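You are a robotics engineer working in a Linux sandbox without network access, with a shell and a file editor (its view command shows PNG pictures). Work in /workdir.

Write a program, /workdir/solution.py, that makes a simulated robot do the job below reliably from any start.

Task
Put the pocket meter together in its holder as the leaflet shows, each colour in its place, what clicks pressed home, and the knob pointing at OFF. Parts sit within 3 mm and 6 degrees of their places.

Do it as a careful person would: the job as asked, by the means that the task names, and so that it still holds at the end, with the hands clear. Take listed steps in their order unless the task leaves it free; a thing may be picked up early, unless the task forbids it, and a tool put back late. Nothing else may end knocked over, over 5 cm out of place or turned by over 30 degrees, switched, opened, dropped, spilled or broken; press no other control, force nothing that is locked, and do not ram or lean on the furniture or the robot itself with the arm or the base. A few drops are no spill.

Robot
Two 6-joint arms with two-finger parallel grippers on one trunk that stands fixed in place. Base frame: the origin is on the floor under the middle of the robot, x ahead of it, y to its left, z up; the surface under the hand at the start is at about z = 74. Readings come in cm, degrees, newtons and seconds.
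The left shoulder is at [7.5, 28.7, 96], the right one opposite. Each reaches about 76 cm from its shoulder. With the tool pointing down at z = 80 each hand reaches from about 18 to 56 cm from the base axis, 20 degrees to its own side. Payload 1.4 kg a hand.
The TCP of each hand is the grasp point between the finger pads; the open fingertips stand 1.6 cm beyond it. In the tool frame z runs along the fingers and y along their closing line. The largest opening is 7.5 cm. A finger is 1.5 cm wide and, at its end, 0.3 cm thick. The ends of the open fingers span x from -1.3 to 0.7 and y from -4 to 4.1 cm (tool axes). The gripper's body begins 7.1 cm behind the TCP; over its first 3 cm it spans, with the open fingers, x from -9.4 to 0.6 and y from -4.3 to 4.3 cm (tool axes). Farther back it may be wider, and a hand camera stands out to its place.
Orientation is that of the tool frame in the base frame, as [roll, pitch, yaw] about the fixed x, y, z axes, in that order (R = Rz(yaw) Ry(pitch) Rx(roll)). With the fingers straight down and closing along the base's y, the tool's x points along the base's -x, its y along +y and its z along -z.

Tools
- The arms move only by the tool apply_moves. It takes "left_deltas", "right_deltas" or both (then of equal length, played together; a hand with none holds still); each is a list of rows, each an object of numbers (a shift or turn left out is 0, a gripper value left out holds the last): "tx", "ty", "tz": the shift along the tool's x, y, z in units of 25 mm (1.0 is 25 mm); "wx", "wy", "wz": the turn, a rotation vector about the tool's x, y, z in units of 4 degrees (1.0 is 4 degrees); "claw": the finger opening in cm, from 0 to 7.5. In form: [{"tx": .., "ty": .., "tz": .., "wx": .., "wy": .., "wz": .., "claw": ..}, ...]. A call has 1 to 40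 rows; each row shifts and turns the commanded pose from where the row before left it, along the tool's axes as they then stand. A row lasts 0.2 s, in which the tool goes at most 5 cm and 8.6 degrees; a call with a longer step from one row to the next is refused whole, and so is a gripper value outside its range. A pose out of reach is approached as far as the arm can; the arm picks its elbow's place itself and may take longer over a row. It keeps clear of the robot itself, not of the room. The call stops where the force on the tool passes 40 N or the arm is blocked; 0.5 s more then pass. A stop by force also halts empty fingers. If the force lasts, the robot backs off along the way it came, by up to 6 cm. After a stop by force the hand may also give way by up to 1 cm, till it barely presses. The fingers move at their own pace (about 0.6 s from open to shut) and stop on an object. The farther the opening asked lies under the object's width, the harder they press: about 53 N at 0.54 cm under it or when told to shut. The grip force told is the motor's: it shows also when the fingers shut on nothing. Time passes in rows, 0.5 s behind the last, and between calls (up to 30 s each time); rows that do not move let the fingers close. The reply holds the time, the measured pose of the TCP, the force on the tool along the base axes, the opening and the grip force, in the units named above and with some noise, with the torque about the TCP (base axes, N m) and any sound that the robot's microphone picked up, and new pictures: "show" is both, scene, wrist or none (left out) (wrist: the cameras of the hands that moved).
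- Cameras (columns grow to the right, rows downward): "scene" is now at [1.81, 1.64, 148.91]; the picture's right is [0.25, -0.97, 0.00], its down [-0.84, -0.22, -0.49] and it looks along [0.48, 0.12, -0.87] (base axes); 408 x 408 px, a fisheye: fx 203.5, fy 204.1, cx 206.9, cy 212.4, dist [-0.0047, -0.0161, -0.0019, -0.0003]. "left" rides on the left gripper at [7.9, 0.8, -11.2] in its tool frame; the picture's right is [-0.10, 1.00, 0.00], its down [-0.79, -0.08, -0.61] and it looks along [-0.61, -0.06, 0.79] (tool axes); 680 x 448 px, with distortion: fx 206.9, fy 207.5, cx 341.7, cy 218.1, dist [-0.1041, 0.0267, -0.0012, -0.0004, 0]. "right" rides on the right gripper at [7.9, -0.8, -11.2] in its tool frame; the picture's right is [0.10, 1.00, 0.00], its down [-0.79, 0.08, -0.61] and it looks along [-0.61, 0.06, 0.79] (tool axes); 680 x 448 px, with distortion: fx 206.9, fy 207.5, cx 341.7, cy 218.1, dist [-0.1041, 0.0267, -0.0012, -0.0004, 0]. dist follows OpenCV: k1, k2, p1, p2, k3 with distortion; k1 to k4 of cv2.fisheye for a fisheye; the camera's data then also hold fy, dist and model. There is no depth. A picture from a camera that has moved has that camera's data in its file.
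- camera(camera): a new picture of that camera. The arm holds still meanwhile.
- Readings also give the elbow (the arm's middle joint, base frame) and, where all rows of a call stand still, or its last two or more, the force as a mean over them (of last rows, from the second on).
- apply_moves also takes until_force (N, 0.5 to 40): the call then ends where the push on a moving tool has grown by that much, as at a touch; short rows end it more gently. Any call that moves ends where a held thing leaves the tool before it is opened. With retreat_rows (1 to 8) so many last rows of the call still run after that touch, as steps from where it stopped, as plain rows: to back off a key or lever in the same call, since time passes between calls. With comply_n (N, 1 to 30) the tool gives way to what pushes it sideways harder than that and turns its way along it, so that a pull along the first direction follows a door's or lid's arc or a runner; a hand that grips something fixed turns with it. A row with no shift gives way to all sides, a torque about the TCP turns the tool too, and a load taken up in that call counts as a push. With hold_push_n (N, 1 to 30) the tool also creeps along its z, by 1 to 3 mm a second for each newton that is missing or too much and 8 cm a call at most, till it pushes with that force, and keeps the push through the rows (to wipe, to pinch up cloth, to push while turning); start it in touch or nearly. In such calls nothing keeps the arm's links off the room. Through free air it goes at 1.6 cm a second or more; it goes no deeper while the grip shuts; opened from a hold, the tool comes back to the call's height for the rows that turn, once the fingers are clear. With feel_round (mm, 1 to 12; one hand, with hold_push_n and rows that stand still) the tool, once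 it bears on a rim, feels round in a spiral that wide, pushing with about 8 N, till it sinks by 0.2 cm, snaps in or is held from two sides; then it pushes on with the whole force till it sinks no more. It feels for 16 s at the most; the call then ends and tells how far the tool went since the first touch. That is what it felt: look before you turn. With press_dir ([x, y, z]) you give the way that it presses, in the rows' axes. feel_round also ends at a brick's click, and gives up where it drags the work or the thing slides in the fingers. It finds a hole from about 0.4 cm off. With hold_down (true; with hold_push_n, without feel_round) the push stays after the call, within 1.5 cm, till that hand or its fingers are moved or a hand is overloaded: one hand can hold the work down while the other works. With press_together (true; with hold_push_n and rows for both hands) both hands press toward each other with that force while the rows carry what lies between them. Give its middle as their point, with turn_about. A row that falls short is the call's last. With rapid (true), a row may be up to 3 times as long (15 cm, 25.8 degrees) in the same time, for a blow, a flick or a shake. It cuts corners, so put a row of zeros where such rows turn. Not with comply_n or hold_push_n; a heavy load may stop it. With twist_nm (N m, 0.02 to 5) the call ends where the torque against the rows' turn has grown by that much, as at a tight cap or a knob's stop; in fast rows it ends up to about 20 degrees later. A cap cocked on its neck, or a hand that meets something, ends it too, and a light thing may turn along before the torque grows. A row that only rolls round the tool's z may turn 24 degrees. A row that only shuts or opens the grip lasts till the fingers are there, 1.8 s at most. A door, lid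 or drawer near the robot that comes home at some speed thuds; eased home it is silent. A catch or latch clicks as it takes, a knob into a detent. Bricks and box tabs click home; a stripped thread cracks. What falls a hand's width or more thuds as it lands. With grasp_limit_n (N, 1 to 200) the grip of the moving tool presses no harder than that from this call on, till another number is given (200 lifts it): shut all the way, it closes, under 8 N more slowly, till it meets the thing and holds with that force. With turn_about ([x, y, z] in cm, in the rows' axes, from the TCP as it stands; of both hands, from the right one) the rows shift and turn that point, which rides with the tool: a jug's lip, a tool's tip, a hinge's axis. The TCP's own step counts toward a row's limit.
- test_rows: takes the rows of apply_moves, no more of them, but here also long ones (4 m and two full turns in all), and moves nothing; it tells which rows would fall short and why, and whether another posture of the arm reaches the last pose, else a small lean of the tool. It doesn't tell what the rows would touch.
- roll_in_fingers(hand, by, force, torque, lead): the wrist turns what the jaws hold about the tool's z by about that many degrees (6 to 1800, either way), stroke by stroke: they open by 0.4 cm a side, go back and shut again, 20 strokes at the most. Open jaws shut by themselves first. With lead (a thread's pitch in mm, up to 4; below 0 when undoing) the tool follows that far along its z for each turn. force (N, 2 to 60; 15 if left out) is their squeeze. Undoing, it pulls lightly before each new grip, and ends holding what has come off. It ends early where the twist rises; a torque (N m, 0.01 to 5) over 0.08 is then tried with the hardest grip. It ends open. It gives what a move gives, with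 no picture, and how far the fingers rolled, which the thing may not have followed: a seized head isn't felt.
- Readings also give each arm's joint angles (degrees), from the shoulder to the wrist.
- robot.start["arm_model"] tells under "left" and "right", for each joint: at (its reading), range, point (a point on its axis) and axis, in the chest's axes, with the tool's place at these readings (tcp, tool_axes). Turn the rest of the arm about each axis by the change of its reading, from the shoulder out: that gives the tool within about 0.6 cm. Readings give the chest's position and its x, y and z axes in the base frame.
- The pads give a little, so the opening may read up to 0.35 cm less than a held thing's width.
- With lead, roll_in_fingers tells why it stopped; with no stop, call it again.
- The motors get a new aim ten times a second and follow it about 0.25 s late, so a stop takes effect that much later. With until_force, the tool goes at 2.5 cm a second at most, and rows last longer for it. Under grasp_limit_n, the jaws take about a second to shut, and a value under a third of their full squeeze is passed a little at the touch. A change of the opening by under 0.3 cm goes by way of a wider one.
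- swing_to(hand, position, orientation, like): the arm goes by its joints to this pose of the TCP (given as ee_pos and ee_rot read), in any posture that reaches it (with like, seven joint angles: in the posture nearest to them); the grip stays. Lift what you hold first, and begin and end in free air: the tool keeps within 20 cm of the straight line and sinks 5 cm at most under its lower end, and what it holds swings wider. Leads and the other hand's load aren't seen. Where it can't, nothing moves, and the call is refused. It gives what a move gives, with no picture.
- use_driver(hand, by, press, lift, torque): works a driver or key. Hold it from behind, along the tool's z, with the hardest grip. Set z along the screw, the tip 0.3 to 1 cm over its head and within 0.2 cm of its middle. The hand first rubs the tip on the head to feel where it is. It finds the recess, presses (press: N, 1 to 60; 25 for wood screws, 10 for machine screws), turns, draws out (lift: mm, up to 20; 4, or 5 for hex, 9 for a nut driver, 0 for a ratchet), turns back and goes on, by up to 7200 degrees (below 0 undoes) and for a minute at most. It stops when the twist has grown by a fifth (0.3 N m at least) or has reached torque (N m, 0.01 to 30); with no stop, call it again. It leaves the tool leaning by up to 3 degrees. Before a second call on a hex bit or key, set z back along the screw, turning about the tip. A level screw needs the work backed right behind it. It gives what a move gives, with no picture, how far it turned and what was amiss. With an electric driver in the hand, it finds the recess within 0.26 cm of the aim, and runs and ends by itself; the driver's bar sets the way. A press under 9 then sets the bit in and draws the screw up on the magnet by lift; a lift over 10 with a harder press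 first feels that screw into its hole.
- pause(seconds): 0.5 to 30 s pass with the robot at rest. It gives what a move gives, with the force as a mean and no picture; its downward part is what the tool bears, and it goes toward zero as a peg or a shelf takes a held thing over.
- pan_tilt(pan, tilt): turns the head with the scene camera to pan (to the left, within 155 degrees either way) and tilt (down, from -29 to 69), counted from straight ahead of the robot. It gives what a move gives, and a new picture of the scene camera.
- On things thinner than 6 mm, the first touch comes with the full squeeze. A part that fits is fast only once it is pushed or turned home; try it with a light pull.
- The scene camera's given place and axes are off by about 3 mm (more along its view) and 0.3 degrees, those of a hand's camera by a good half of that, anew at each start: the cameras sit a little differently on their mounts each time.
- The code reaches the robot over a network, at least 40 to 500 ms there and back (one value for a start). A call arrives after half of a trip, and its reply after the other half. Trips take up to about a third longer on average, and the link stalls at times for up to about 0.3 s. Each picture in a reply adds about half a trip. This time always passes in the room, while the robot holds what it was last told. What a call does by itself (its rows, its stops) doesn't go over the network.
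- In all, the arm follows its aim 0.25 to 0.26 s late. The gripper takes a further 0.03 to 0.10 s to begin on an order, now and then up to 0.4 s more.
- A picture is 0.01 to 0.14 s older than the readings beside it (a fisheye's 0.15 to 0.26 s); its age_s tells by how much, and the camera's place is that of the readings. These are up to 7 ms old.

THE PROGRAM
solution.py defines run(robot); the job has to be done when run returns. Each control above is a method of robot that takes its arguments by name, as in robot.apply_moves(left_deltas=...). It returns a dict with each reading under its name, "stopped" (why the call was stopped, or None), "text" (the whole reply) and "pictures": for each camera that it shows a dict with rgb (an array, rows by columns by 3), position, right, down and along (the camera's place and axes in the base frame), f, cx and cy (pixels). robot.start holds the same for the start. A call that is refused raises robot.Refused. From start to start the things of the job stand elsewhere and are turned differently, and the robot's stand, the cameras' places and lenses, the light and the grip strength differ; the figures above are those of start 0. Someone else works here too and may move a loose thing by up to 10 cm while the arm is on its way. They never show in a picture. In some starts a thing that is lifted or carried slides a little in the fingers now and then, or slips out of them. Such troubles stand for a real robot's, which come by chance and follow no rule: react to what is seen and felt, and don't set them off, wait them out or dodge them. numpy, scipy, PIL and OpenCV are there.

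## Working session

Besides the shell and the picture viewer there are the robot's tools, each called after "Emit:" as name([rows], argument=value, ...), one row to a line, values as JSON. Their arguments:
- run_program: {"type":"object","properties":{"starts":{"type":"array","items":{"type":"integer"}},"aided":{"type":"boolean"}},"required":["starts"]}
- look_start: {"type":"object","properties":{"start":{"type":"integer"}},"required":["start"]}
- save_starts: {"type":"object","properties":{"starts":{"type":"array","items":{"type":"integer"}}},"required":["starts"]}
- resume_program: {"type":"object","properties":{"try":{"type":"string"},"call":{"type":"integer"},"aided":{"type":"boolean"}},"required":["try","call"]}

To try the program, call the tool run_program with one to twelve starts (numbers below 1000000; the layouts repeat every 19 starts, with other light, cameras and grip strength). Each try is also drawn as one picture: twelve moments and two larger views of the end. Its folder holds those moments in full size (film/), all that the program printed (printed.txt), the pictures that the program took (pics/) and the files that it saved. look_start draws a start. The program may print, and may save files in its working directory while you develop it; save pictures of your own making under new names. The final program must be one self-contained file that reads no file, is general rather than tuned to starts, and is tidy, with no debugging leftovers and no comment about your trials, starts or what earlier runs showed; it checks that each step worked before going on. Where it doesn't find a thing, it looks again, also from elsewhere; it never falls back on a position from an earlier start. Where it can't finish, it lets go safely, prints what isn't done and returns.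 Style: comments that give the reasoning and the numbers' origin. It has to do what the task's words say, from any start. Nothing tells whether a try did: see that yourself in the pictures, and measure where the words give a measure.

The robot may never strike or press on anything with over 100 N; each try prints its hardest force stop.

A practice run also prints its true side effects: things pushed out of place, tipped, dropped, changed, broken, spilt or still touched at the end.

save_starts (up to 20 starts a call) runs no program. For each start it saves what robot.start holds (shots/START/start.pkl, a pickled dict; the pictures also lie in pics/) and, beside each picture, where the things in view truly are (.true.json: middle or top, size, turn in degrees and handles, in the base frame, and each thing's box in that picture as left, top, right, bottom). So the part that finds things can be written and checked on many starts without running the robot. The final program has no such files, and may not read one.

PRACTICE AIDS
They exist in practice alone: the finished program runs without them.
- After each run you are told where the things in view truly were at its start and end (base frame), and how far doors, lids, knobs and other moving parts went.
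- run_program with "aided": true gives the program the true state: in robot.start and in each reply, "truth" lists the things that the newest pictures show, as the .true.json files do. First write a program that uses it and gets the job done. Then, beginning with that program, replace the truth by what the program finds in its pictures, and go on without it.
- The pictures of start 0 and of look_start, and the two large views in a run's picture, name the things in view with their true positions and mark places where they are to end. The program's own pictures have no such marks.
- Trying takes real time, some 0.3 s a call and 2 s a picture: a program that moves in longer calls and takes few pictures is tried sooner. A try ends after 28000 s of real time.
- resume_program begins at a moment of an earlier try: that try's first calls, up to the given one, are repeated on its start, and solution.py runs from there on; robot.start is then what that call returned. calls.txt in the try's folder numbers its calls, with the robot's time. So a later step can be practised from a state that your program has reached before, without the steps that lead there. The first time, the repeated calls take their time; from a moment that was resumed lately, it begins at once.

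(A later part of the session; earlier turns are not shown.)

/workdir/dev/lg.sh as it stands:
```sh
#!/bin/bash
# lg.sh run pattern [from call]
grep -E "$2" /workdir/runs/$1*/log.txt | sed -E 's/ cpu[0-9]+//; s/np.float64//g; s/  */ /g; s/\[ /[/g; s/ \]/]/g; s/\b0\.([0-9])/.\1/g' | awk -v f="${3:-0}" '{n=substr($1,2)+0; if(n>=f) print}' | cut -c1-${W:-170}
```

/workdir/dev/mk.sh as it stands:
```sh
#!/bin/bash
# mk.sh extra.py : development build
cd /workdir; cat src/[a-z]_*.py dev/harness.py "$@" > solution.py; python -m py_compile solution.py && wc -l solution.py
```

Emit:
run_program(starts=[186,249,258,209,216,241], aided=true)

```text
start 186: the program ran to its end; ended at 215 s after 124 calls; force stops 0; side effects: none; picture: runs/039_start186/film.png
truly, at the start (base frame, cm): meter board middle [38.6, 24.6, 77.1], turned -107.0 degrees; display block middle [39.9, -10.4, 75.5], turned -154.0 degrees; switch rotor middle [49.0, -5.6, 75.5], turned -95.0 degrees; block battery middle [48.0, 4.6, 75.6], turned 41.0 degrees; white fuse middle [32.7, -2.4, 75.9], turned -81.0 degrees; orange fuse middle [32.0, 1.5, 75.9], turned -81.0 degrees; white button middle [35.2, -4.6, 75.5], turned 64.0 degrees; black button middle [50.5, -1.0, 75.5], turned 140.0 degrees; meter front shell middle [41.1, 32.9, 75.7], turned -107.0 degrees; range knob middle [40.2, -4.7, 75.9], turned 145.0 degrees; black socket collar middle [36.3, 0.0, 75.3], turned 20.0 degrees; red socket collar middle [44.8, -1.9, 75.3], turned -52.0 degrees; remote control middle [34.5, -55.5, 74.8], turned -88.0 degrees; parts board middle [39.9, 28.9, 74.9], turned -107.0 degrees; folded grey t-shirt middle [46.9, -33.7, 76.9], turned -89.0 degrees; folded grey t-shirt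 middle [47.6, -33.4, 74.9], turned -91.0 degrees
truly, at the end (base frame, cm): meter board middle [48.6, 13.0, 77.9], turned -90.0 degrees; display block middle [39.9, -10.4, 75.5], turned -154.0 degrees; switch rotor middle [49.0, -5.6, 75.5], turned -95.0 degrees; white fuse middle [32.7, -2.4, 75.9], turned -81.0 degrees; orange fuse middle [32.0, 1.5, 75.9], turned -81.0 degrees; white button middle [35.2, -4.6, 75.5], turned 64.0 degrees; black button middle [50.5, -1.0, 75.5], turned 140.0 degrees; meter front shell middle [41.1, 32.9, 75.7], turned -107.0 degrees; range knob middle [40.2, -4.7, 75.9], turned 145.0 degrees; black socket collar middle [36.3, 0.0, 75.3], turned 20.0 degrees; red socket collar middle [44.8, -1.9, 75.3], turned -52.0 degrees; remote control middle [34.5, -55.5, 74.8], turned -88.0 degrees; folded grey t-shirt middle [46.9, -33.7, 76.9], turned -89.0 degrees; parts board middle [39.9, 28.9, 74.9], turned -107.0 degrees; folded grey t-shirt middle [47.6, -33.4, 74.9], turned -91.0 degrees; mended tuner middle [50.4, -55.0, 74.9], turned -2.0 degrees
Stopped at white fuse: upto.
Not in place: white fuse, orange fuse, white button, black button, rotor, display, front shell, knob, black collar, red collar.

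start 249: the program ran to its end; ended at 274 s after 139 calls; force stops 0; side effects: none; picture: runs/039_start249/film.png
truly, at the start (base frame, cm): meter board middle [31.8, 20.7, 77.1], turned -87.0 degrees; display block middle [41.6, -15.8, 76.1], turned 21.0 degrees; switch rotor middle [41.3, -3.0, 75.5], turned 38.0 degrees; block battery middle [46.0, -5.2, 75.6], turned -92.0 degrees; white fuse middle [29.5, -7.5, 75.9], turned -92.0 degrees; orange fuse middle [29.6, -3.5, 75.9], turned -92.0 degrees; white button middle [32.8, -18.2, 75.5], turned 70.0 degrees; black button middle [33.4, -6.3, 75.5], turned 87.0 degrees; meter front shell middle [31.4, 29.4, 75.7], turned -87.0 degrees; range knob middle [39.1, -9.1, 75.9], turned -126.0 degrees; black socket collar middle [32.8, -13.5, 75.3], turned 59.0 degrees; red socket collar middle [34.1, -10.0, 75.3], turned -92.0 degrees; meter back shell middle [38.5, 8.0, 75.8], turned -90.0 degrees; parts board middle [37.6, -9.7, 75.0], turned -92.0 degrees; parts board middle [31.6, 25.2, 74.9], turned -87.0 degrees; folded grey t-shirt middle [36.9, -38.7, 76.9], turned -89.0 degrees
truly, at the end (base frame, cm): meter board middle [38.6, 8.0, 77.9], turned -90.0 degrees; display block middle [41.6, -15.8, 76.1], turned 21.0 degrees; switch rotor middle [41.3, -3.0, 75.5], turned 38.0 degrees; block battery middle [35.5, 8.0, 75.6], turned -90.0 degrees; white fuse middle [29.5, -7.5, 75.9], turned -92.0 degrees; orange fuse middle [29.6, -3.5, 75.9], turned -92.0 degrees; white button middle [32.8, -18.2, 75.5], turned 70.0 degrees; black button middle [33.4, -6.3, 75.5], turned 87.0 degrees; meter front shell middle [31.4, 29.4, 75.7], turned -87.0 degrees; range knob middle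 [38.5, -8.7, 75.9], turned -121.0 degrees; black socket collar middle [32.8, -13.5, 75.3], turned 59.0 degrees; red socket collar middle [34.1, -10.0, 75.3], turned -92.0 degrees; folded grey t-shirt middle [36.9, -38.7, 76.9], turned -89.0 degrees; remote control middle [24.5, -60.5, 74.8], turned -88.0 degrees; folded grey t-shirt middle [37.6, -38.4, 74.9], turned -91.0 degrees; mended tuner middle [40.3, -60.0, 74.9], turned -2.0 degrees
Stopped at white fuse: upto.
Not in place: white fuse, orange fuse, white button, black button, rotor, display, front shell, knob, black collar, red collar.

start 258: the program ran to its end; ended at 255 s after 126 calls; force stops 0; side effects: none; picture: runs/039_start258/film.png
truly, at the start (base frame, cm): meter board middle [50.1, 8.2, 77.1], turned -97.0 degrees; display block middle [50.9, -25.8, 76.0], turned 103.0 degrees; switch rotor middle [51.1, -13.4, 75.5], turned -97.0 degrees; block battery middle [57.3, -14.3, 75.6], turned -97.0 degrees; white fuse middle [40.6, -15.0, 75.9], turned -97.0 degrees; orange fuse middle [41.2, -11.1, 75.9], turned -97.0 degrees; white button middle [41.4, -23.8, 75.5], turned -150.0 degrees; black button middle [49.9, -19.9, 75.5], turned 103.0 degrees; meter front shell middle [51.1, 16.9, 75.7], turned -97.0 degrees; range knob middle [45.6, -17.4, 75.9], turned 120.0 degrees; black socket collar middle [38.5, -24.7, 75.3], turned 79.0 degrees; red socket collar middle [40.6, -20.1, 75.3], turned -163.0 degrees; parts board middle [50.6, 12.7, 74.9], turned -97.0 degrees; meter back shell middle [48.5, -2.0, 75.8], turned -90.0 degrees; parts board middle [48.5, -18.1, 75.0], turned -97.0 degrees; folded grey t-shirt middle [46.9, -48.7, 76.9], turned -89.0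 degrees
truly, at the end (base frame, cm): meter board middle [48.6, -2.1, 77.9], turned -90.0 degrees; display block middle [50.9, -25.8, 76.0], turned 103.0 degrees; switch rotor middle [51.1, -13.4, 75.5], turned -97.0 degrees; white fuse middle [40.6, -15.0, 75.9], turned -97.0 degrees; orange fuse middle [41.2, -11.1, 75.9], turned -97.0 degrees; white button middle [41.4, -23.8, 75.5], turned -150.0 degrees; black button middle [49.9, -19.9, 75.5], turned 103.0 degrees; meter front shell middle [51.1, 16.9, 75.7], turned -97.0 degrees; range knob middle [45.6, -17.4, 75.9], turned 120.0 degrees; black socket collar middle [38.5, -24.7, 75.3], turned 79.0 degrees; red socket collar middle [40.6, -20.1, 75.3], turned -163.0 degrees; folded grey t-shirt middle [46.9, -48.7, 76.9], turned -89.0 degrees; folded grey t-shirt middle [47.6, -48.4, 74.9], turned -91.0 degrees; remote control middle [34.5, -70.5, 74.8], turned -88.0 degrees; mended tuner middle [50.4, -70.0, 74.9], turned -2.0 degrees
Stopped at white fuse: upto.
Not in place: white fuse, orange fuse, white button, black button, rotor, display, front shell, knob, black collar, red collar.

start 209: the program ran to its end; ended at 205 s after 107 calls; force stops 0; side effects: none; picture: runs/039_start209/film.png
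truly, at the start (base frame, cm): meter board middle [52.6, 20.1, 77.1], turned -84.0 degrees; display block middle [54.9, -2.6, 75.5], turned 58.0 degrees; switch rotor middle [48.5, -9.8, 75.5], turned -81.0 degrees; block battery middle [44.7, -3.9, 75.6], turned -67.0 degrees; white fuse middle [39.8, -8.0, 75.9], turned -87.0 degrees; orange fuse middle [39.6, -4.0, 75.9], turned -87.0 degrees; white button middle [37.3, -10.8, 75.5], turned -28.0 degrees; black button middle [42.1, -10.2, 75.5], turned -180.0 degrees; meter front shell middle [51.6, 28.8, 75.7], turned -84.0 degrees; range knob middle [50.5, -14.9, 76.0], turned -87.0 degrees; black socket collar middle [58.8, -9.1, 75.3], turned 147.0 degrees; red socket collar middle [54.2, -16.9, 75.3], turned -162.0 degrees; parts board middle [48.1, -9.5, 75.0], turned -87.0 degrees; folded grey t-shirt middle [46.9, -38.7, 76.9], turned -89.0 degrees; meter back shell middle [48.5, 8.0, 75.8], turned -90.0 degrees; folded grey t-shirt middle [47.6, -38.4, 74.9], turned -91.0 degrees
truly, at the end (base frame, cm): meter board middle [48.6, 8.0, 77.9], turned -90.0 degrees; display block middle [54.9, -2.6, 75.5], turned 58.0 degrees; switch rotor middle [48.5, -9.8, 75.5], turned -81.0 degrees; white fuse middle [39.8, -8.0, 75.9], turned -87.0 degrees; orange fuse middle [39.6, -4.0, 75.9], turned -87.0 degrees; white button middle [37.3, -10.8, 75.5], turned -28.0 degrees; black button middle [42.1, -10.2, 75.5], turned -180.0 degrees; meter front shell middle [51.6, 28.8, 75.7], turned -84.0 degrees; range knob middle [50.5, -14.9, 76.0], turned -87.0 degrees; black socket collar middle [58.8, -9.1, 75.3], turned 147.0 degrees; red socket collar middle [54.2, -16.9, 75.3], turned -162.0 degrees; remote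 control middle [34.5, -60.5, 74.8], turned -88.0 degrees; folded grey t-shirt middle [46.9, -38.7, 76.9], turned -89.0 degrees; folded grey t-shirt middle [47.6, -38.4, 74.9], turned -91.0 degrees; mended tuner middle [50.3, -60.0, 74.9], turned -2.0 degrees; parts board middle [52.1, 24.6, 74.9], turned -84.0 degrees
Stopped at white fuse: upto.
Not in place: white fuse, orange fuse, white button, black button, rotor, display, front shell, knob, black collar, red collar.

start 216: the program ran to its end; ended at 192 s after 103 calls; force stops 0; side effects: none; picture: runs/039_start216/film.png
truly, at the start (base frame, cm): meter board middle [47.5, 15.8, 77.1], turned -80.0 degrees; display block middle [50.7, -14.9, 75.5], turned -21.0 degrees; switch rotor middle [38.2, -12.4, 75.5], turned 29.0 degrees; block battery middle [49.5, -7.2, 75.6], turned -87.0 degrees; white fuse middle [33.3, -10.8, 75.9], turned -87.0 degrees; orange fuse middle [33.1, -6.8, 75.9], turned -87.0 degrees; white button middle [39.7, -20.2, 75.5], turned 15.0 degrees; black button middle [32.2, -18.9, 75.5], turned -72.0 degrees; meter front shell middle [45.9, 24.4, 75.7], turned -80.0 degrees; range knob middle [43.8, -17.8, 76.0], turned -87.0 degrees; black socket collar middle [37.8, -6.9, 75.3], turned 2.0 degrees; red socket collar middle [44.7, -14.0, 75.3], turned -120.0 degrees; parts board middle [41.6, -12.4, 75.0], turned -87.0 degrees; meter back shell middle [48.5, 3.0, 75.8], turned -90.0 degrees; parts board middle [46.7, 20.2, 74.9], turned -80.0 degrees; folded grey t-shirt middle [46.9, -43.7, 76.9], turned -89.0 degrees
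truly, at the end (base frame, cm): meter board middle [48.5, 3.1, 77.9], turned -90.0 degrees; display block middle [50.7, -14.9, 75.5], turned -21.0 degrees; switch rotor middle [38.2, -12.4, 75.5], turned 29.0 degrees; white fuse middle [33.3, -10.8, 75.9], turned -87.0 degrees; orange fuse middle [33.1, -6.8, 75.9], turned -87.0 degrees; white button middle [39.7, -20.2, 75.5], turned 15.0 degrees; black button middle [32.2, -18.9, 75.5], turned -72.0 degrees; meter front shell middle [45.9, 24.4, 75.7], turned -80.0 degrees; range knob middle [43.8, -17.8, 76.0], turned -87.0 degrees; black socket collar middle [37.8, -6.9, 75.3], turned 2.0 degrees; red socket collar middle [44.7, -14.0, 75.3], turned -120.0 degrees; remote control middle [34.5, -65.5, 74.8], turned -88.0 degrees; folded grey t-shirt middle [46.9, -43.7, 76.9], turned -89.0 degrees; folded grey t-shirt middle [47.6, -43.4, 74.9], turned -91.0 degrees; mended tuner middle [50.3, -65.0, 74.9], turned -2.0 degrees; parts board middle [46.7, 20.2, 74.9], turned -80.0 degrees
Stopped at white fuse: upto.
Not in place: white fuse, orange fuse, white button, black button, rotor, display, front shell, knob, black collar, red collar.

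start 241: the program ran to its end; ended at 197 s after 99 calls; force stops 0; side effects: none; picture: runs/039_start241/film.png
truly, at the start (base frame, cm): meter board middle [42.8, 22.5, 77.1], turned -118.0 degrees; display block middle [58.8, -8.8, 75.5], turned -138.0 degrees; switch rotor middle [45.9, 1.1, 75.5], turned -32.0 degrees; block battery middle [57.5, -2.6, 75.6], turned -100.0 degrees; white fuse middle [41.0, -4.7, 75.9], turned -89.0 degrees; orange fuse middle [40.9, -0.7, 75.9], turned -89.0 degrees; white button middle [40.9, -10.3, 75.5], turned 140.0 degrees; black button middle [45.3, -5.1, 75.5], turned 59.0 degrees; meter front shell middle [47.0, 30.1, 75.7], turned -118.0 degrees; range knob middle [52.6, -2.2, 75.9], turned 1.0 degrees; black socket collar middle [53.0, -6.1, 75.3], turned 138.0 degrees; red socket collar middle [44.8, -9.6, 75.3], turned 95.0 degrees; parts board middle [45.0, 26.4, 74.9], turned -118.0 degrees; meter back shell middle [48.5, 8.0, 75.8], turned -90.0 degrees; parts board middle [49.2, -6.5, 75.0], turned -89.0 degrees; folded grey t-shirt middle [46.9, -38.7, 76.9], turned -89.0 degrees
truly, at the end (base frame, cm): meter board middle [48.6, 7.9, 77.9], turned -90.0 degrees; display block middle [58.8, -8.8, 75.5], turned -138.0 degrees; switch rotor middle [45.9, 1.1, 75.5], turned -32.0 degrees; white fuse middle [41.0, -4.7, 75.9], turned -89.0 degrees; orange fuse middle [40.9, -0.7, 75.9], turned -89.0 degrees; white button middle [40.9, -10.3, 75.5], turned 140.0 degrees; black button middle [45.3, -5.1, 75.5], turned 59.0 degrees; meter front shell middle [47.0, 30.1, 75.7], turned -118.0 degrees; range knob middle [55.5, -1.1, 75.9], turned -27.0 degrees; black socket collar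 middle [53.0, -6.1, 75.3], turned 138.0 degrees; red socket collar middle [44.8, -9.6, 75.3], turned 95.0 degrees; remote control middle [34.5, -60.5, 74.8], turned -88.0 degrees; folded grey t-shirt middle [46.9, -38.7, 76.9], turned -89.0 degrees; folded grey t-shirt middle [47.6, -38.4, 74.9], turned -91.0 degrees; mended tuner middle [50.3, -60.0, 74.9], turned -2.0 degrees; parts board middle [45.0, 26.4, 74.9], turned -118.0 degrees
Stopped at white fuse: upto.
Not in place: white fuse, orange fuse, white button, black button, rotor, display, front shell, knob, black collar, red collar.
```

```bash
cd /workdir && for s in 186 249 258 209 216 241; do echo -n "$s: "; W=120 dev/lg.sh 039_start$s 'PLAN|STOPP|find (battery|board)|LABEL|press.*True|BACK|INJ|tipped board' 17 | sed -E 's/\[\[.*//; s/\(.*//; s/^\[[0-9]+ [0-9]+s\] //; s/\[[^]]*\]//g; s/merit .* score//' | tr '\n' ';' | cut -c1-520; echo; done; cat dev/odd.py | head -40
```

```text
186: INJECTED DROP battery;find battery  .86 177  130.03 90.03 ;PLAN battery False ;PLAN battery True ;press12   2.56 True;PLAN board True ;INJECTED DROP board;find board  .87 522  -.69 .18 ;PLAN board True ;

249: INJECTED DROP battery;find battery  .88 180  -1.67 88.86 ;PLAN battery False ;PLAN battery False ;PLAN battery True ;press17   2.56 True;PLAN board True ;INJECTED DROP board;find board  .8 545  -34.24 .21 ;PLAN board True ;

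258: PLAN battery True ;INJECTED DROP battery;PLAN battery False ;PLAN battery False ;PLAN battery True ;press12   2.56 True;PLAN board True ;INJECTED DROP board;find board  .76 547  .5 .25 ;PLAN board True ;

209: INJECTED DROP battery;find battery  .8 191  28.73 .26 ;PLAN battery True ;press12   2.59 True;PLAN board True ;INJECTED DROP board;find board  .84 536  23.44 .27 ;PLAN board True ;

216: INJECTED DROP battery;find battery  .73 192  1.29 .23 ;PLAN battery True ;tipped board .49 .49 2.68  ;press12   2.58 True;PLAN board True ;INJECTED DROP board;find board  .81 523  -1.05 .22 ;PLAN board True ;

241: INJECTED DROP battery;find battery  .82 191  -.59 .28 ;PLAN battery True ;press17   2.58 True;PLAN board True ;INJECTED DROP board;find board  .83 543  -38.64 .16 ;PLAN board True ;

# odd.py RUN : only what went otherwise than plainly
import glob,re,sys
def sq(s): return re.sub(r'\b0\.(\d)',r'.\1',re.sub(r' +',' ',s).replace('[ ','[').replace(' ]',']'))
for d in sorted(glob.glob(f'/workdir/runs/{sys.argv[1]}*')):
    L=open(d+'/log.txt').read().splitlines(); eps=[]
    for l in L:
        if not l.startswith("["): continue
        n=l.split()[0][1:]
        m=re.search(r"PLAN (.*?) (True|False) \('(.).*?\(([\d.]+)\).*'lean', (-?\d+)",l)
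        if m: eps.append(dict(part=m[1],final=m[2]=='True',head=f'{m[1]}@{n} {m[3]}{m[5]}'+'>'*(m[2]!='True'),ev=[],odd=False)); continue
        if not eps: continue
        e=eps[-1]
        m=re.search(r"\] +(in|press\d+) \[(.*?)\].* (True|False)",l)
        if m: e['ev'].append(f"{m[1].replace('press','p')}({10*float(m[2].split()[2]):.1f})"+'*'*(m[3]=='True'))
        m=re.search(r"height (\S+)",l)
        if m: e['ev'].append(f'h{10*float(m[1]):.1f}')
        if 'SLID' in l: m=re.search(r'load (\S+) \[.*?\] (\S+) (\[.*?\])',sq(l)); e['ev'].append(f'SLID{n}:{m[1]}>{m[2]}{m[3]}'); e['odd']=True
        m=re.search(r'(INTERRUPTED|NOT SEATED|BACK|CAME ALONG|RESTORE|REFUSED|STOPPED|Traceback|TUMBLE).*',l)
        if m: e['ev'].append('<'+sq(m[0])[:70]+'>'); e['odd']=True
        m=re.search(r"'heard': '(.*?)'",l)
        if m and m[1]!='snap': e['ev'].append(f'heard{n}:'+m[1]); e['odd']=True
        if m and 'snap' in m[1]: e['snap']=True
        m=re.search(r"\] find (.*?) (nothing|merit.*?\])",sq(l))
        if m: e['ev'].append(f'find{n}:{m[1]} {m[2]}')
    print('==',d.split('start')[1])
    for i,e in enumerate(eps):
        s=' '.join(e['ev']); click=e['part'] not in('board','rotor','display')
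        if e['odd'] or s.count('in(')!=1 or (e['final'] and click and not e.get('snap')) or 'p3' in s or 'find' in s: print('  ',e['head'],s[:400])
```

```bash
cd /workdir && echo '{}' > dev/cfg.json && bash dev/mk.sh dev/main.py; df -h /workdir | tail -1
```

```text
2036 solution.py
/dev/vda        252G  2.6G   79G   4% /
```

Emit:
run_program(starts=[300,293,292,289,285,288,298,299])

```text
start 300: the program ran to its end; ended at 515 s after 304 calls; force stops 0; side effects: none; picture: runs/040_start300/film.png
truly, at the start (base frame, cm): meter board middle [38.6, 24.6, 77.1], turned -107.0 degrees; display block middle [39.9, -10.4, 75.5], turned -154.0 degrees; switch rotor middle [49.0, -5.6, 75.5], turned -95.0 degrees; block battery middle [48.0, 4.6, 75.6], turned 41.0 degrees; white fuse middle [32.7, -2.4, 75.9], turned -81.0 degrees; orange fuse middle [32.0, 1.5, 75.9], turned -81.0 degrees; white button middle [35.2, -4.6, 75.5], turned 64.0 degrees; black button middle [50.5, -1.0, 75.5], turned 140.0 degrees; meter front shell middle [41.1, 32.9, 75.7], turned -107.0 degrees; range knob middle [40.2, -4.7, 75.9], turned 145.0 degrees; black socket collar middle [36.3, 0.0, 75.3], turned 20.0 degrees; red socket collar middle [44.8, -1.9, 75.3], turned -52.0 degrees; parts board middle [39.9, 28.9, 74.9], turned -107.0 degrees; remote control middle [34.5, -55.5, 74.8], turned -88.0 degrees; meter back shell middle [48.5, 13.0, 75.8], turned -90.0 degrees; folded grey t-shirt middle [46.9, -33.7, 76.9], turned -89.0 degrees
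truly, at the end (base frame, cm): meter board middle [48.4, 13.0, 77.9], turned -90.0 degrees; display block middle [52.6, 13.0, 77.5], turned -90.0 degrees; white button middle [55.0, 14.3, 78.3], turned 95.0 degrees; black button middle [55.0, 11.7, 78.3], turned 156.0 degrees; meter front shell middle [48.5, 13.0, 77.7], turned -90.0 degrees; range knob middle [49.1, 13.0, 79.0], turned -90.0 degrees; black socket collar middle [41.9, 14.3, 79.1], turned 35.0 degrees; red socket collar middle [41.9, 11.7, 79.1], turned -32.0 degrees; remote control middle [34.5, -55.5, 74.8], turned -88.0 degrees; folded grey t-shirt middle [46.9, -33.7, 76.9], turned -89.0 degrees; parts board middle [39.9, 28.9, 74.9], turned -107.0 degrees; folded grey t-shirt middle [47.6, -33.4, 74.9], turned -91.0 degrees; mended tuner middle [50.3, -55.0, 74.9], turned -2.0 degrees
The meter is together, with the knob at OFF.

start 293: the program ran to its end; ended at 576 s after 352 calls; force stops 0; side effects: none; picture: runs/040_start293/film.png
truly, at the start (base frame, cm): meter board middle [47.8, 17.7, 77.1], turned -91.0 degrees; display block middle [50.7, -10.3, 75.5], turned -107.0 degrees; switch rotor middle [44.1, -3.8, 75.5], turned -86.0 degrees; block battery middle [50.3, -3.6, 75.6], turned -86.0 degrees; white fuse middle [34.1, -7.4, 75.9], turned -86.0 degrees; orange fuse middle [33.8, -3.4, 75.9], turned -86.0 degrees; white button middle [40.7, -9.0, 75.5], turned 39.0 degrees; black button middle [35.5, -9.9, 75.5], turned -175.0 degrees; meter front shell middle [47.9, 26.4, 75.7], turned -91.0 degrees; range knob middle [34.4, -14.9, 75.9], turned 80.0 degrees; black socket collar middle [39.2, -14.1, 75.3], turned -86.0 degrees; red socket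 collar middle [40.1, -5.1, 75.3], turned -113.0 degrees; parts board middle [42.4, -8.9, 75.0], turned -86.0 degrees; parts board middle [47.9, 22.2, 74.9], turned -91.0 degrees; meter back shell middle [53.5, 8.0, 75.8], turned -90.0 degrees; folded grey t-shirt middle [51.9, -38.7, 76.9], turned -89.0 degrees
truly, at the end (base frame, cm): meter board middle [53.5, 8.0, 77.9], turned -90.0 degrees; display block middle [57.7, 8.0, 77.5], turned -90.0 degrees; white button middle [60.1, 9.3, 78.3], turned 69.0 degrees; black button middle [60.1, 6.7, 78.3], turned -162.0 degrees; meter front shell middle [53.5, 8.0, 77.7], turned -90.0 degrees; range knob middle [54.1, 8.0, 79.0], turned -90.0 degrees; black socket collar middle [46.9, 9.3, 79.1], turned -67.0 degrees; red socket collar middle [46.9, 6.7, 79.1], turned -100.0 degrees; remote control middle [39.5, -60.5, 74.8], turned -88.0 degrees; folded grey t-shirt middle [51.9, -38.7, 76.9], turned -89.0 degrees; folded grey t-shirt middle [52.6, -38.4, 74.9], turned -91.0 degrees; mended tuner middle [55.4, -60.0, 74.9], turned -2.0 degrees; parts board middle [47.9, 22.2, 74.9], turned -91.0 degrees
The meter is together, with the knob at OFF.

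start 292: the program ran to its end; ended at 612 s after 320 calls; force stops 0; side effects: none; picture: runs/040_start292/film.png
truly, at the start (base frame, cm): meter board middle [47.5, 15.8, 77.1], turned -80.0 degrees; display block middle [50.7, -14.9, 75.5], turned -21.0 degrees; switch rotor middle [38.2, -12.4, 75.5], turned 29.0 degrees; block battery middle [49.5, -7.2, 75.6], turned -87.0 degrees; white fuse middle [33.3, -10.8, 75.9], turned -87.0 degrees; orange fuse middle [33.1, -6.8, 75.9], turned -87.0 degrees; white button middle [39.7, -20.2, 75.5], turned 15.0 degrees; black button middle [32.2, -18.9, 75.5], turned -72.0 degrees; meter front shell middle [45.9, 24.4, 75.7], turned -80.0 degrees; range knob middle [43.8, -17.8, 76.0], turned -87.0 degrees; black socket collar middle [37.8, -6.9, 75.3], turned 2.0 degrees; red socket collar middle [44.7, -14.0, 75.3], turned -120.0 degrees; parts board middle [41.6, -12.4, 75.0], turned -87.0 degrees; meter back shell middle [48.5, 3.0, 75.8], turned -90.0 degrees; folded grey t-shirt middle [46.9, -43.7, 76.9], turned -89.0 degrees; folded grey t-shirt middle [47.6, -43.4, 74.9], turned -91.0 degrees
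truly, at the end (base frame, cm): meter board middle [48.5, 3.0, 77.9], turned -90.0 degrees; display block middle [52.7, 3.0, 77.5], turned -90.0 degrees; white button middle [55.1, 4.3, 78.3], turned 30.0 degrees; black button middle [55.1, 1.7, 78.3], turned -42.0 degrees; meter front shell middle [48.5, 3.0, 77.7], turned -90.0 degrees; range knob middle [49.1, 3.0, 79.0], turned -90.0 degrees; black socket collar middle [41.9, 4.3, 79.1], turned 17.0 degrees; red socket collar middle [41.9, 1.7, 79.1], turned -88.0 degrees; folded grey t-shirt middle [46.9, -43.7, 76.9], turned -89.0 degrees; remote control middle [34.5, -65.5, 74.8], turned -88.0 degrees; folded grey t-shirt middle [47.6, -43.4, 74.9], turned -91.0 degrees; mended tuner middle [50.3, -65.0, 74.9], turned -2.0 degrees; parts board middle [46.7, 20.2, 74.9], turned -80.0 degrees
The meter is together, with the knob at OFF.

start 289: the program ran to its end; ended at 395 s after 247 calls; force stops 0; side effects: none; picture: runs/040_start289/film.png
truly, at the start (base frame, cm): meter board middle [41.2, 22.3, 77.1], turned -87.0 degrees; display block middle [42.6, -11.9, 75.5], turned 36.0 degrees; switch rotor middle [32.5, 1.1, 75.5], turned -14.0 degrees; block battery middle [41.8, -0.7, 75.6], turned -90.0 degrees; white fuse middle [25.4, -3.3, 75.9], turned -90.0 degrees; orange fuse middle [25.4, 0.7, 75.9], turned -90.0 degrees; white button middle [28.1, -7.2, 75.5], turned 160.0 degrees; black button middle [22.9, -10.5, 75.5], turned -32.0 degrees; meter front shell middle [40.8, 31.0, 75.7], turned -87.0 degrees; range knob middle [35.7, -8.3, 75.9], turned 35.0 degrees; black socket collar middle [37.8, -4.3, 75.3], turned -3.0 degrees; red socket collar middle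 [34.0, -4.5, 75.3], turned 77.0 degrees; parts board middle [33.6, -5.4, 75.0], turned -90.0 degrees; meter back shell middle [38.5, 13.0, 75.8], turned -90.0 degrees; folded grey t-shirt middle [36.9, -33.7, 76.9], turned -89.0 degrees; parts board middle [41.0, 26.8, 74.9], turned -87.0 degrees
truly, at the end (base frame, cm): meter board middle [38.5, 13.0, 77.9], turned -90.0 degrees; display block middle [42.7, 13.0, 77.5], turned 90.0 degrees; switch rotor middle [39.1, 13.0, 77.5], turned 18.0 degrees; white fuse middle [35.1, 14.3, 77.6], turned -90.0 degrees; orange fuse middle [35.1, 11.7, 77.5], turned -90.0 degrees; white button middle [45.1, 14.3, 78.3], turned -152.0 degrees; black button middle [45.1, 11.7, 78.3], turned 27.0 degrees; meter front shell middle [39.2, 19.2, 77.2], turned -88.0 degrees; range knob middle [35.7, -8.3, 75.9], turned 35.0 degrees; black socket collar middle [37.8, -4.3, 75.3], turned -3.0 degrees; red socket collar middle [34.0, -4.5, 75.3], turned 77.0 degrees; remote control middle [24.5, -55.5, 74.8], turned -88.0 degrees; folded grey t-shirt middle [36.9, -33.7, 76.9], turned -89.0 degrees; mended tuner middle [40.3, -55.0, 74.9], turned -2.0 degrees; folded grey t-shirt middle [37.6, -33.4, 74.9], turned -91.0 degrees; parts board middle [41.0, 26.8, 74.9], turned -87.0 degrees
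Stopped at front shell: no arm can take it from where it lies.
Not in place: front shell, knob, black collar, red collar.

start 285: the program ran to its end; ended at 550 s after 275 calls; force stops 0; side effects: none; picture: runs/040_start285/film.png
truly, at the start (base frame, cm): meter board middle [52.6, 20.1, 77.1], turned -84.0 degrees; display block middle [54.9, -2.5, 75.5], turned 58.0 degrees; switch rotor middle [48.6, -9.7, 75.5], turned -81.0 degrees; block battery middle [44.7, -3.9, 75.6], turned -67.0 degrees; white fuse middle [39.8, -8.0, 75.9], turned -87.0 degrees; orange fuse middle [39.6, -4.0, 75.9], turned -87.0 degrees; white button middle [37.3, -10.8, 75.5], turned -28.0 degrees; black button middle [42.1, -10.2, 75.5], turned -180.0 degrees; meter front shell middle [51.6, 28.8, 75.7], turned -84.0 degrees; range knob middle [50.5, -14.8, 76.0], turned -87.0 degrees; red socket collar middle [54.2, -16.9, 75.3], turned -162.0 degrees; remote control middle [34.5, -60.5, 74.8], turned -88.0 degrees; folded grey t-shirt middle [46.9, -38.7, 76.9], turned -89.0 degrees; meter back shell middle [48.5, 8.0, 75.8], turned -90.0 degrees; folded grey t-shirt middle [47.6, -38.4, 74.9], turned -91.0 degrees; parts board middle [52.1, 24.6, 74.9], turned -84.0 degrees
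truly, at the end (base frame, cm): meter board middle [48.4, 8.0, 77.9], turned -90.0 degrees; display block middle [52.6, 8.1, 77.5], turned 90.0 degrees; switch rotor middle [49.0, 8.1, 77.5], turned -65.0 degrees; white button middle [55.0, 9.3, 78.3], turned 2.0 degrees; black button middle [55.0, 6.7, 78.3], turned -150.0 degrees; meter front shell middle [48.5, 8.1, 77.7], turned -90.0 degrees; range knob middle [49.1, 8.1, 79.0], turned -90.0 degrees; black socket collar middle [41.9, 9.4, 79.1], turned -179.0 degrees; red socket collar middle [41.9, 6.8, 79.1], turned -133.0 degrees; remote control middle [34.5, -60.5, 74.8], turned -88.0 degrees; folded grey t-shirt middle [46.9, -38.7, 76.9], turned -89.0 degrees; folded grey t-shirt middle [47.6, -38.4, 74.9], turned -91.0 degrees; mended tuner middle [50.4, -60.0, 74.9], turned -2.0 degrees; parts board middle [52.1, 24.6, 74.9], turned -84.0 degrees
The meter is together, with the knob at OFF.

start 288: the program ran to its end; ended at 501 s after 302 calls; force stops 0; side effects: none; picture: runs/040_start288/film.png
truly, at the start (base frame, cm): meter board middle [41.2, 27.0, 77.1], turned -104.0 degrees; display block middle [51.7, -11.2, 75.5], turned 10.0 degrees; switch rotor middle [51.0, -6.8, 75.5], turned 7.0 degrees; block battery middle [43.1, -0.4, 75.6], turned 59.0 degrees; white fuse middle [33.9, -1.8, 75.9], turned -88.0 degrees; orange fuse middle [33.8, 2.2, 75.9], turned -88.0 degrees; white button middle [33.6, -10.4, 75.5], turned -88.0 degrees; black button middle [33.5, -6.2, 75.5], turned -88.0 degrees; meter front shell middle [43.3, 35.4, 75.7], turned -104.0 degrees; range knob middle [44.4, -9.0, 76.0], turned -88.0 degrees; black socket collar middle [36.8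, -10.5, 75.3], turned -164.0 degrees; red socket collar middle [51.9, 3.5, 75.3], turned 53.0 degrees; meter back shell middle [38.5, 13.0, 75.8], turned -90.0 degrees; parts board middle [42.2, -3.5, 75.0], turned -88.0 degrees; parts board middle [42.3, 31.4, 74.9], turned -104.0 degrees; folded grey t-shirt middle [36.9, -33.7, 76.9], turned -89.0 degrees
truly, at the end (base frame, cm): meter board middle [38.4, 13.0, 77.9], turned -90.0 degrees; display block middle [42.6, 13.0, 77.5], turned 90.0 degrees; white button middle [45.0, 14.3, 78.3], turned -56.0 degrees; black button middle [45.0, 11.7, 78.3], turned -58.0 degrees; meter front shell middle [38.5, 13.0, 77.7], turned -90.0 degrees; range knob middle [39.1, 13.0, 79.0], turned -90.0 degrees; black socket collar middle [31.9, 14.3, 79.1], turned -134.0 degrees; red socket collar middle [31.9, 11.7, 79.1], turned 27.0 degrees; remote control middle [24.5, -55.5, 74.8], turned -88.0 degrees; folded grey t-shirt middle [36.9, -33.7, 76.9], turned -89.0 degrees; mended tuner middle [40.4, -55.0, 74.9], turned -2.0 degrees; folded grey t-shirt middle [37.6, -33.4, 74.9], turned -91.0 degrees; parts board middle [42.3, 31.4, 74.9], turned -104.0 degrees; battery pack middle [50.7, -58.0, 74.8], turned -94.0 degrees; meter back shell middle [38.5, 13.0, 75.8], turned -90.0 degrees
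The meter is together, with the knob at OFF.

start 298: the program ran to its end; ended at 538 s after 344 calls; force stops 0; side effects: none; picture: runs/040_start298/film.png
truly, at the start (base frame, cm): meter board middle [42.8, 22.5, 77.1], turned -118.0 degrees; display block middle [58.8, -8.8, 75.5], turned -138.0 degrees; switch rotor middle [45.9, 1.1, 75.5], turned -32.0 degrees; block battery middle [57.5, -2.6, 75.6], turned -100.0 degrees; white fuse middle [41.0, -4.7, 75.9], turned -89.0 degrees; orange fuse middle [40.9, -0.6, 75.9], turned -89.0 degrees; white button middle [40.9, -10.3, 75.5], turned 140.0 degrees; black button middle [45.3, -5.1, 75.5], turned 59.0 degrees; meter front shell middle [46.9, 30.1, 75.7], turned -118.0 degrees; range knob middle [52.6, -2.2, 75.9], turned 1.0 degrees; black socket collar middle [53.0, -6.1, 75.3], turned 138.0 degrees; red socket collar middle [44.8, -9.6, 75.3], turned 95.0 degrees; parts board middle [44.9, 26.4, 74.9], turned -118.0 degrees; parts board middle [49.2, -6.5, 75.0], turned -89.0 degrees; meter back shell middle [48.5, 8.0, 75.8], turned -90.0 degrees; folded grey t-shirt middle [46.9, -38.7, 76.9], turned -89.0 degrees
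truly, at the end (base frame, cm): meter board middle [48.5, 8.0, 77.9], turned -90.0 degrees; display block middle [52.6, 8.1, 77.5], turned -90.0 degrees; white button middle [55.1, 9.4, 78.3], turned 169.0 degrees; black button middle [55.1, 6.8, 78.3], turned 73.0 degrees; meter front shell middle [48.5, 8.0, 77.7], turned -90.0 degrees; range knob middle [49.1, 8.0, 79.0], turned -90.0 degrees; black socket collar middle [41.9, 9.3, 79.1], turned 152.0 degrees; red socket collar middle [41.9, 6.7, 79.1], turned 130.0 degrees; remote control middle [34.5, -60.5, 74.8], turned -88.0 degrees; folded grey t-shirt middle [46.9, -38.7, 76.9], turned -89.0 degrees; folded grey t-shirt middle [47.6, -38.4, 74.9], turned -91.0 degrees; mended tuner middle [50.4, -60.0, 74.9], turned -2.0 degrees; parts board middle [44.9, 26.4, 74.9], turned -118.0 degrees
The meter is together, with the knob at OFF.

start 299: the program ran to its end; ended at 706 s after 377 calls; force stops 0; side effects: none; picture: runs/040_start299/film.png
truly, at the start (base frame, cm): meter board middle [38.1, 20.9, 77.1], turned -75.0 degrees; display block middle [36.0, -8.8, 75.5], turned -2.0 degrees; switch rotor middle [35.9, -0.6, 75.5], turned -91.0 degrees; block battery middle [43.2, -6.2, 75.6], turned -152.0 degrees; white fuse middle [25.7, -6.6, 75.9], turned -87.0 degrees; orange fuse middle [25.6, -2.6, 75.9], turned -87.0 degrees; white button middle [25.5, -15.2, 75.5], turned -87.0 degrees; black button middle [43.7, -16.1, 75.5], turned 151.0 degrees; meter front shell middle [35.8, 29.3, 75.7], turned -75.0 degrees; range knob middle [36.3, -13.7, 76.0], turned -87.0 degrees; black socket collar middle [30.6, -2.4, 75.3], turned -52.0 degrees; red socket collar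 middle [30.8, -16.8, 75.3], turned 130.0 degrees; parts board middle [36.9, 25.2, 74.9], turned -75.0 degrees; parts board middle [34.0, -8.3, 75.0], turned -87.0 degrees; meter back shell middle [43.5, 8.0, 75.8], turned -90.0 degrees; folded grey t-shirt middle [41.9, -38.7, 76.9], turned -89.0 degrees
truly, at the end (base frame, cm): meter board middle [43.4, 8.1, 77.9], turned -90.0 degrees; display block middle [47.6, 8.1, 77.5], turned 90.0 degrees; white button middle [50.0, 9.4, 78.3], turned -43.0 degrees; black button middle [50.0, 6.8, 78.3], turned -178.0 degrees; meter front shell middle [43.5, 8.0, 77.7], turned -90.0 degrees; range knob middle [44.1, 8.0, 79.0], turned -90.0 degrees; black socket collar middle [36.9, 9.3, 79.1], turned -39.0 degrees; red socket collar middle [36.9, 6.7, 79.1], turned 162.0 degrees; remote control middle [29.5, -60.5, 74.8], turned -88.0 degrees; folded grey t-shirt middle [41.9, -38.7, 76.9], turned -89.0 degrees; folded grey t-shirt middle [42.6, -38.4, 74.9], turned -91.0 degrees; mended tuner middle [45.3, -60.0, 74.9], turned -2.0 degrees; parts board middle [36.9, 25.2, 74.9], turned -75.0 degrees; battery pack middle [55.7, -63.0, 74.8], turned -94.0 degrees
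The meter is together, with the knob at OFF.
```

```bash
cd /workdir && export OMP_NUM_THREADS=1 OPENBLAS_NUM_THREADS=1 && python dev/odd.py 040 2>&1 | tail -60; ls runs 2>/dev/null | tail -3; ls
```

```text
== 285
   white fuse@57 l30 in(0.0) p7(-2.1) SLID78:.32>.46[-.05 .01 -.09 .92 .1 1.48] h1.7 p12(-4.7)*
   orange fuse@83 r30 in(1.1) p7(-1.8) SLID103:.45>.56[-.02 -.01 -.03 -.52 .27 -.82] h1.5 p12(-5.0)*
   white button@108 l16 SLID121:.26>.53[-.03 0. -.11 .01 .05 0.] in(-2.2)*
   display@168 l24 SLID181:.17>.84[-.35 -.02 -.15 -.39 .31 .05] in(-0.4) h1.4
== 288
   white fuse@63 r30 SLID75:.38>.65[-.08 -.01 -.13 -.62 -.41 -.99] in(2.4) p7(-1.7)*
   white button@118 l16 SLID133:.43>.65[-.03 .01 -.09 .09 .06 .03] in(-1.1)*
== 289
   white button@125 l16 <STOPPED stopped in row 10 (left hand): the held thing left the tool; t> <INTERRUPTED white button stopped in row 10 (left hand): the held thing> find140:white button merit .61 score .9 61 [28.51 -6.41 74.79]
   front shell@232 l8 <STOPPED stopped in row 14 (left hand): the held thing left the tool; t> <INTERRUPTED front shell stopped in row 14 (left hand): the held thing > find246:front shell merit .68 score .68 371 [40.04 19.82 75.83]
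== 292
   battery@16 r16 find19:display merit .29 score .55 238 [51.5 -14.37 74.82] in(4.2) p7(2.0) SLID39:.44>.53[-.04 0. -.13 -.4 -1.56 -1.62] h5.5 p12(-1.2)*
   white fuse@72 r30 SLID88:.42>.52[-.02 .01 -.04 .7 -1.02 1.12] in(1.4) p7(-0.9) h1.5 p12(-3.9)*
   black button@146 l30 SLID158:.12>.7[-.07 .01 -.11 -0. .11 -.04] in(-1.8) p7(-3.2)*
   rotor@170 l24 
== 293
   white button@131 l30 find134:rotor merit .91 score .95 173 [45.8 -11.19 74.8]
   white button@134 l30 find139:white button nothing SLID146:.22>.73[-.08 -0. -.12 -.04 -.08 .05] in(-2.0)*
== 298
   board@43 l16 in(3.9) in(-0.4) h0.5
   white fuse@79 l30 in(1.5) p7(-0.1) h1.2 p12(-1.4) p17(-3.0) p22(-7.9)
   white fuse@107 l24 p7(-1.8)*
== 299
   battery@16 r16 find28:display merit .32 score .23 70 [44.43 -4.96 74.8] in(3.2) p7(1.6) h3.9 p12(-4.4)*
== 300
   white fuse@62 l24 SLID77:.45>.63[-.05 0. -.1 -.27 .51 -.63] in(2.0) p7(-1.5)*
   white button@108 l16 SLID122:.43>.58[-.01 -0. -.06 -.04 .06 0.] in(-1.3)*
040_start298
040_start299
040_start300
__pycache__
dev
old
pics
runs
shots
solution.py
src
start0
```

```bash
cd /workdir && cat dev/lg.sh; cat dev/final.sh; wc -l src/*
```

```text
#!/bin/bash
# lg.sh run pattern [from call]
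grep -E "$2" /workdir/runs/$1*/log.txt | sed -E 's/ cpu[0-9]+//; s/np.float64//g; s/  */ /g; s/\[ /[/g; s/ \]/]/g; s/\b0\.([0-9])/.\1/g' | awk -v f="${3:-0}" '{n=substr($1,2)+0; if(n>=f) print}' | cut -c1-${W:-170}
#!/bin/bash
# final build: no debug lines, no harness
cd /workdir; (cat src/doc.txt; echo; cat src/[a-z]_*.py) | grep -v '#DBG' > ${1:-solution.py}; python -m py_compile ${1:-solution.py} && wc -l ${1:-solution.py}; grep -n 'log(\|DBG\|pickle\|open(' ${1:-solution.py}; python -m pyflakes ${1:-solution.py} 2>/dev/null
    68 src/a_head.py
    83 src/b_solids.py
   167 src/c_models.py
   299 src/d_vision.py
    10 src/doc.txt
   316 src/e_arm.py
   327 src/f_bench.py
   265 src/g_plan.py
   436 src/h_job.py
  1971 total
```

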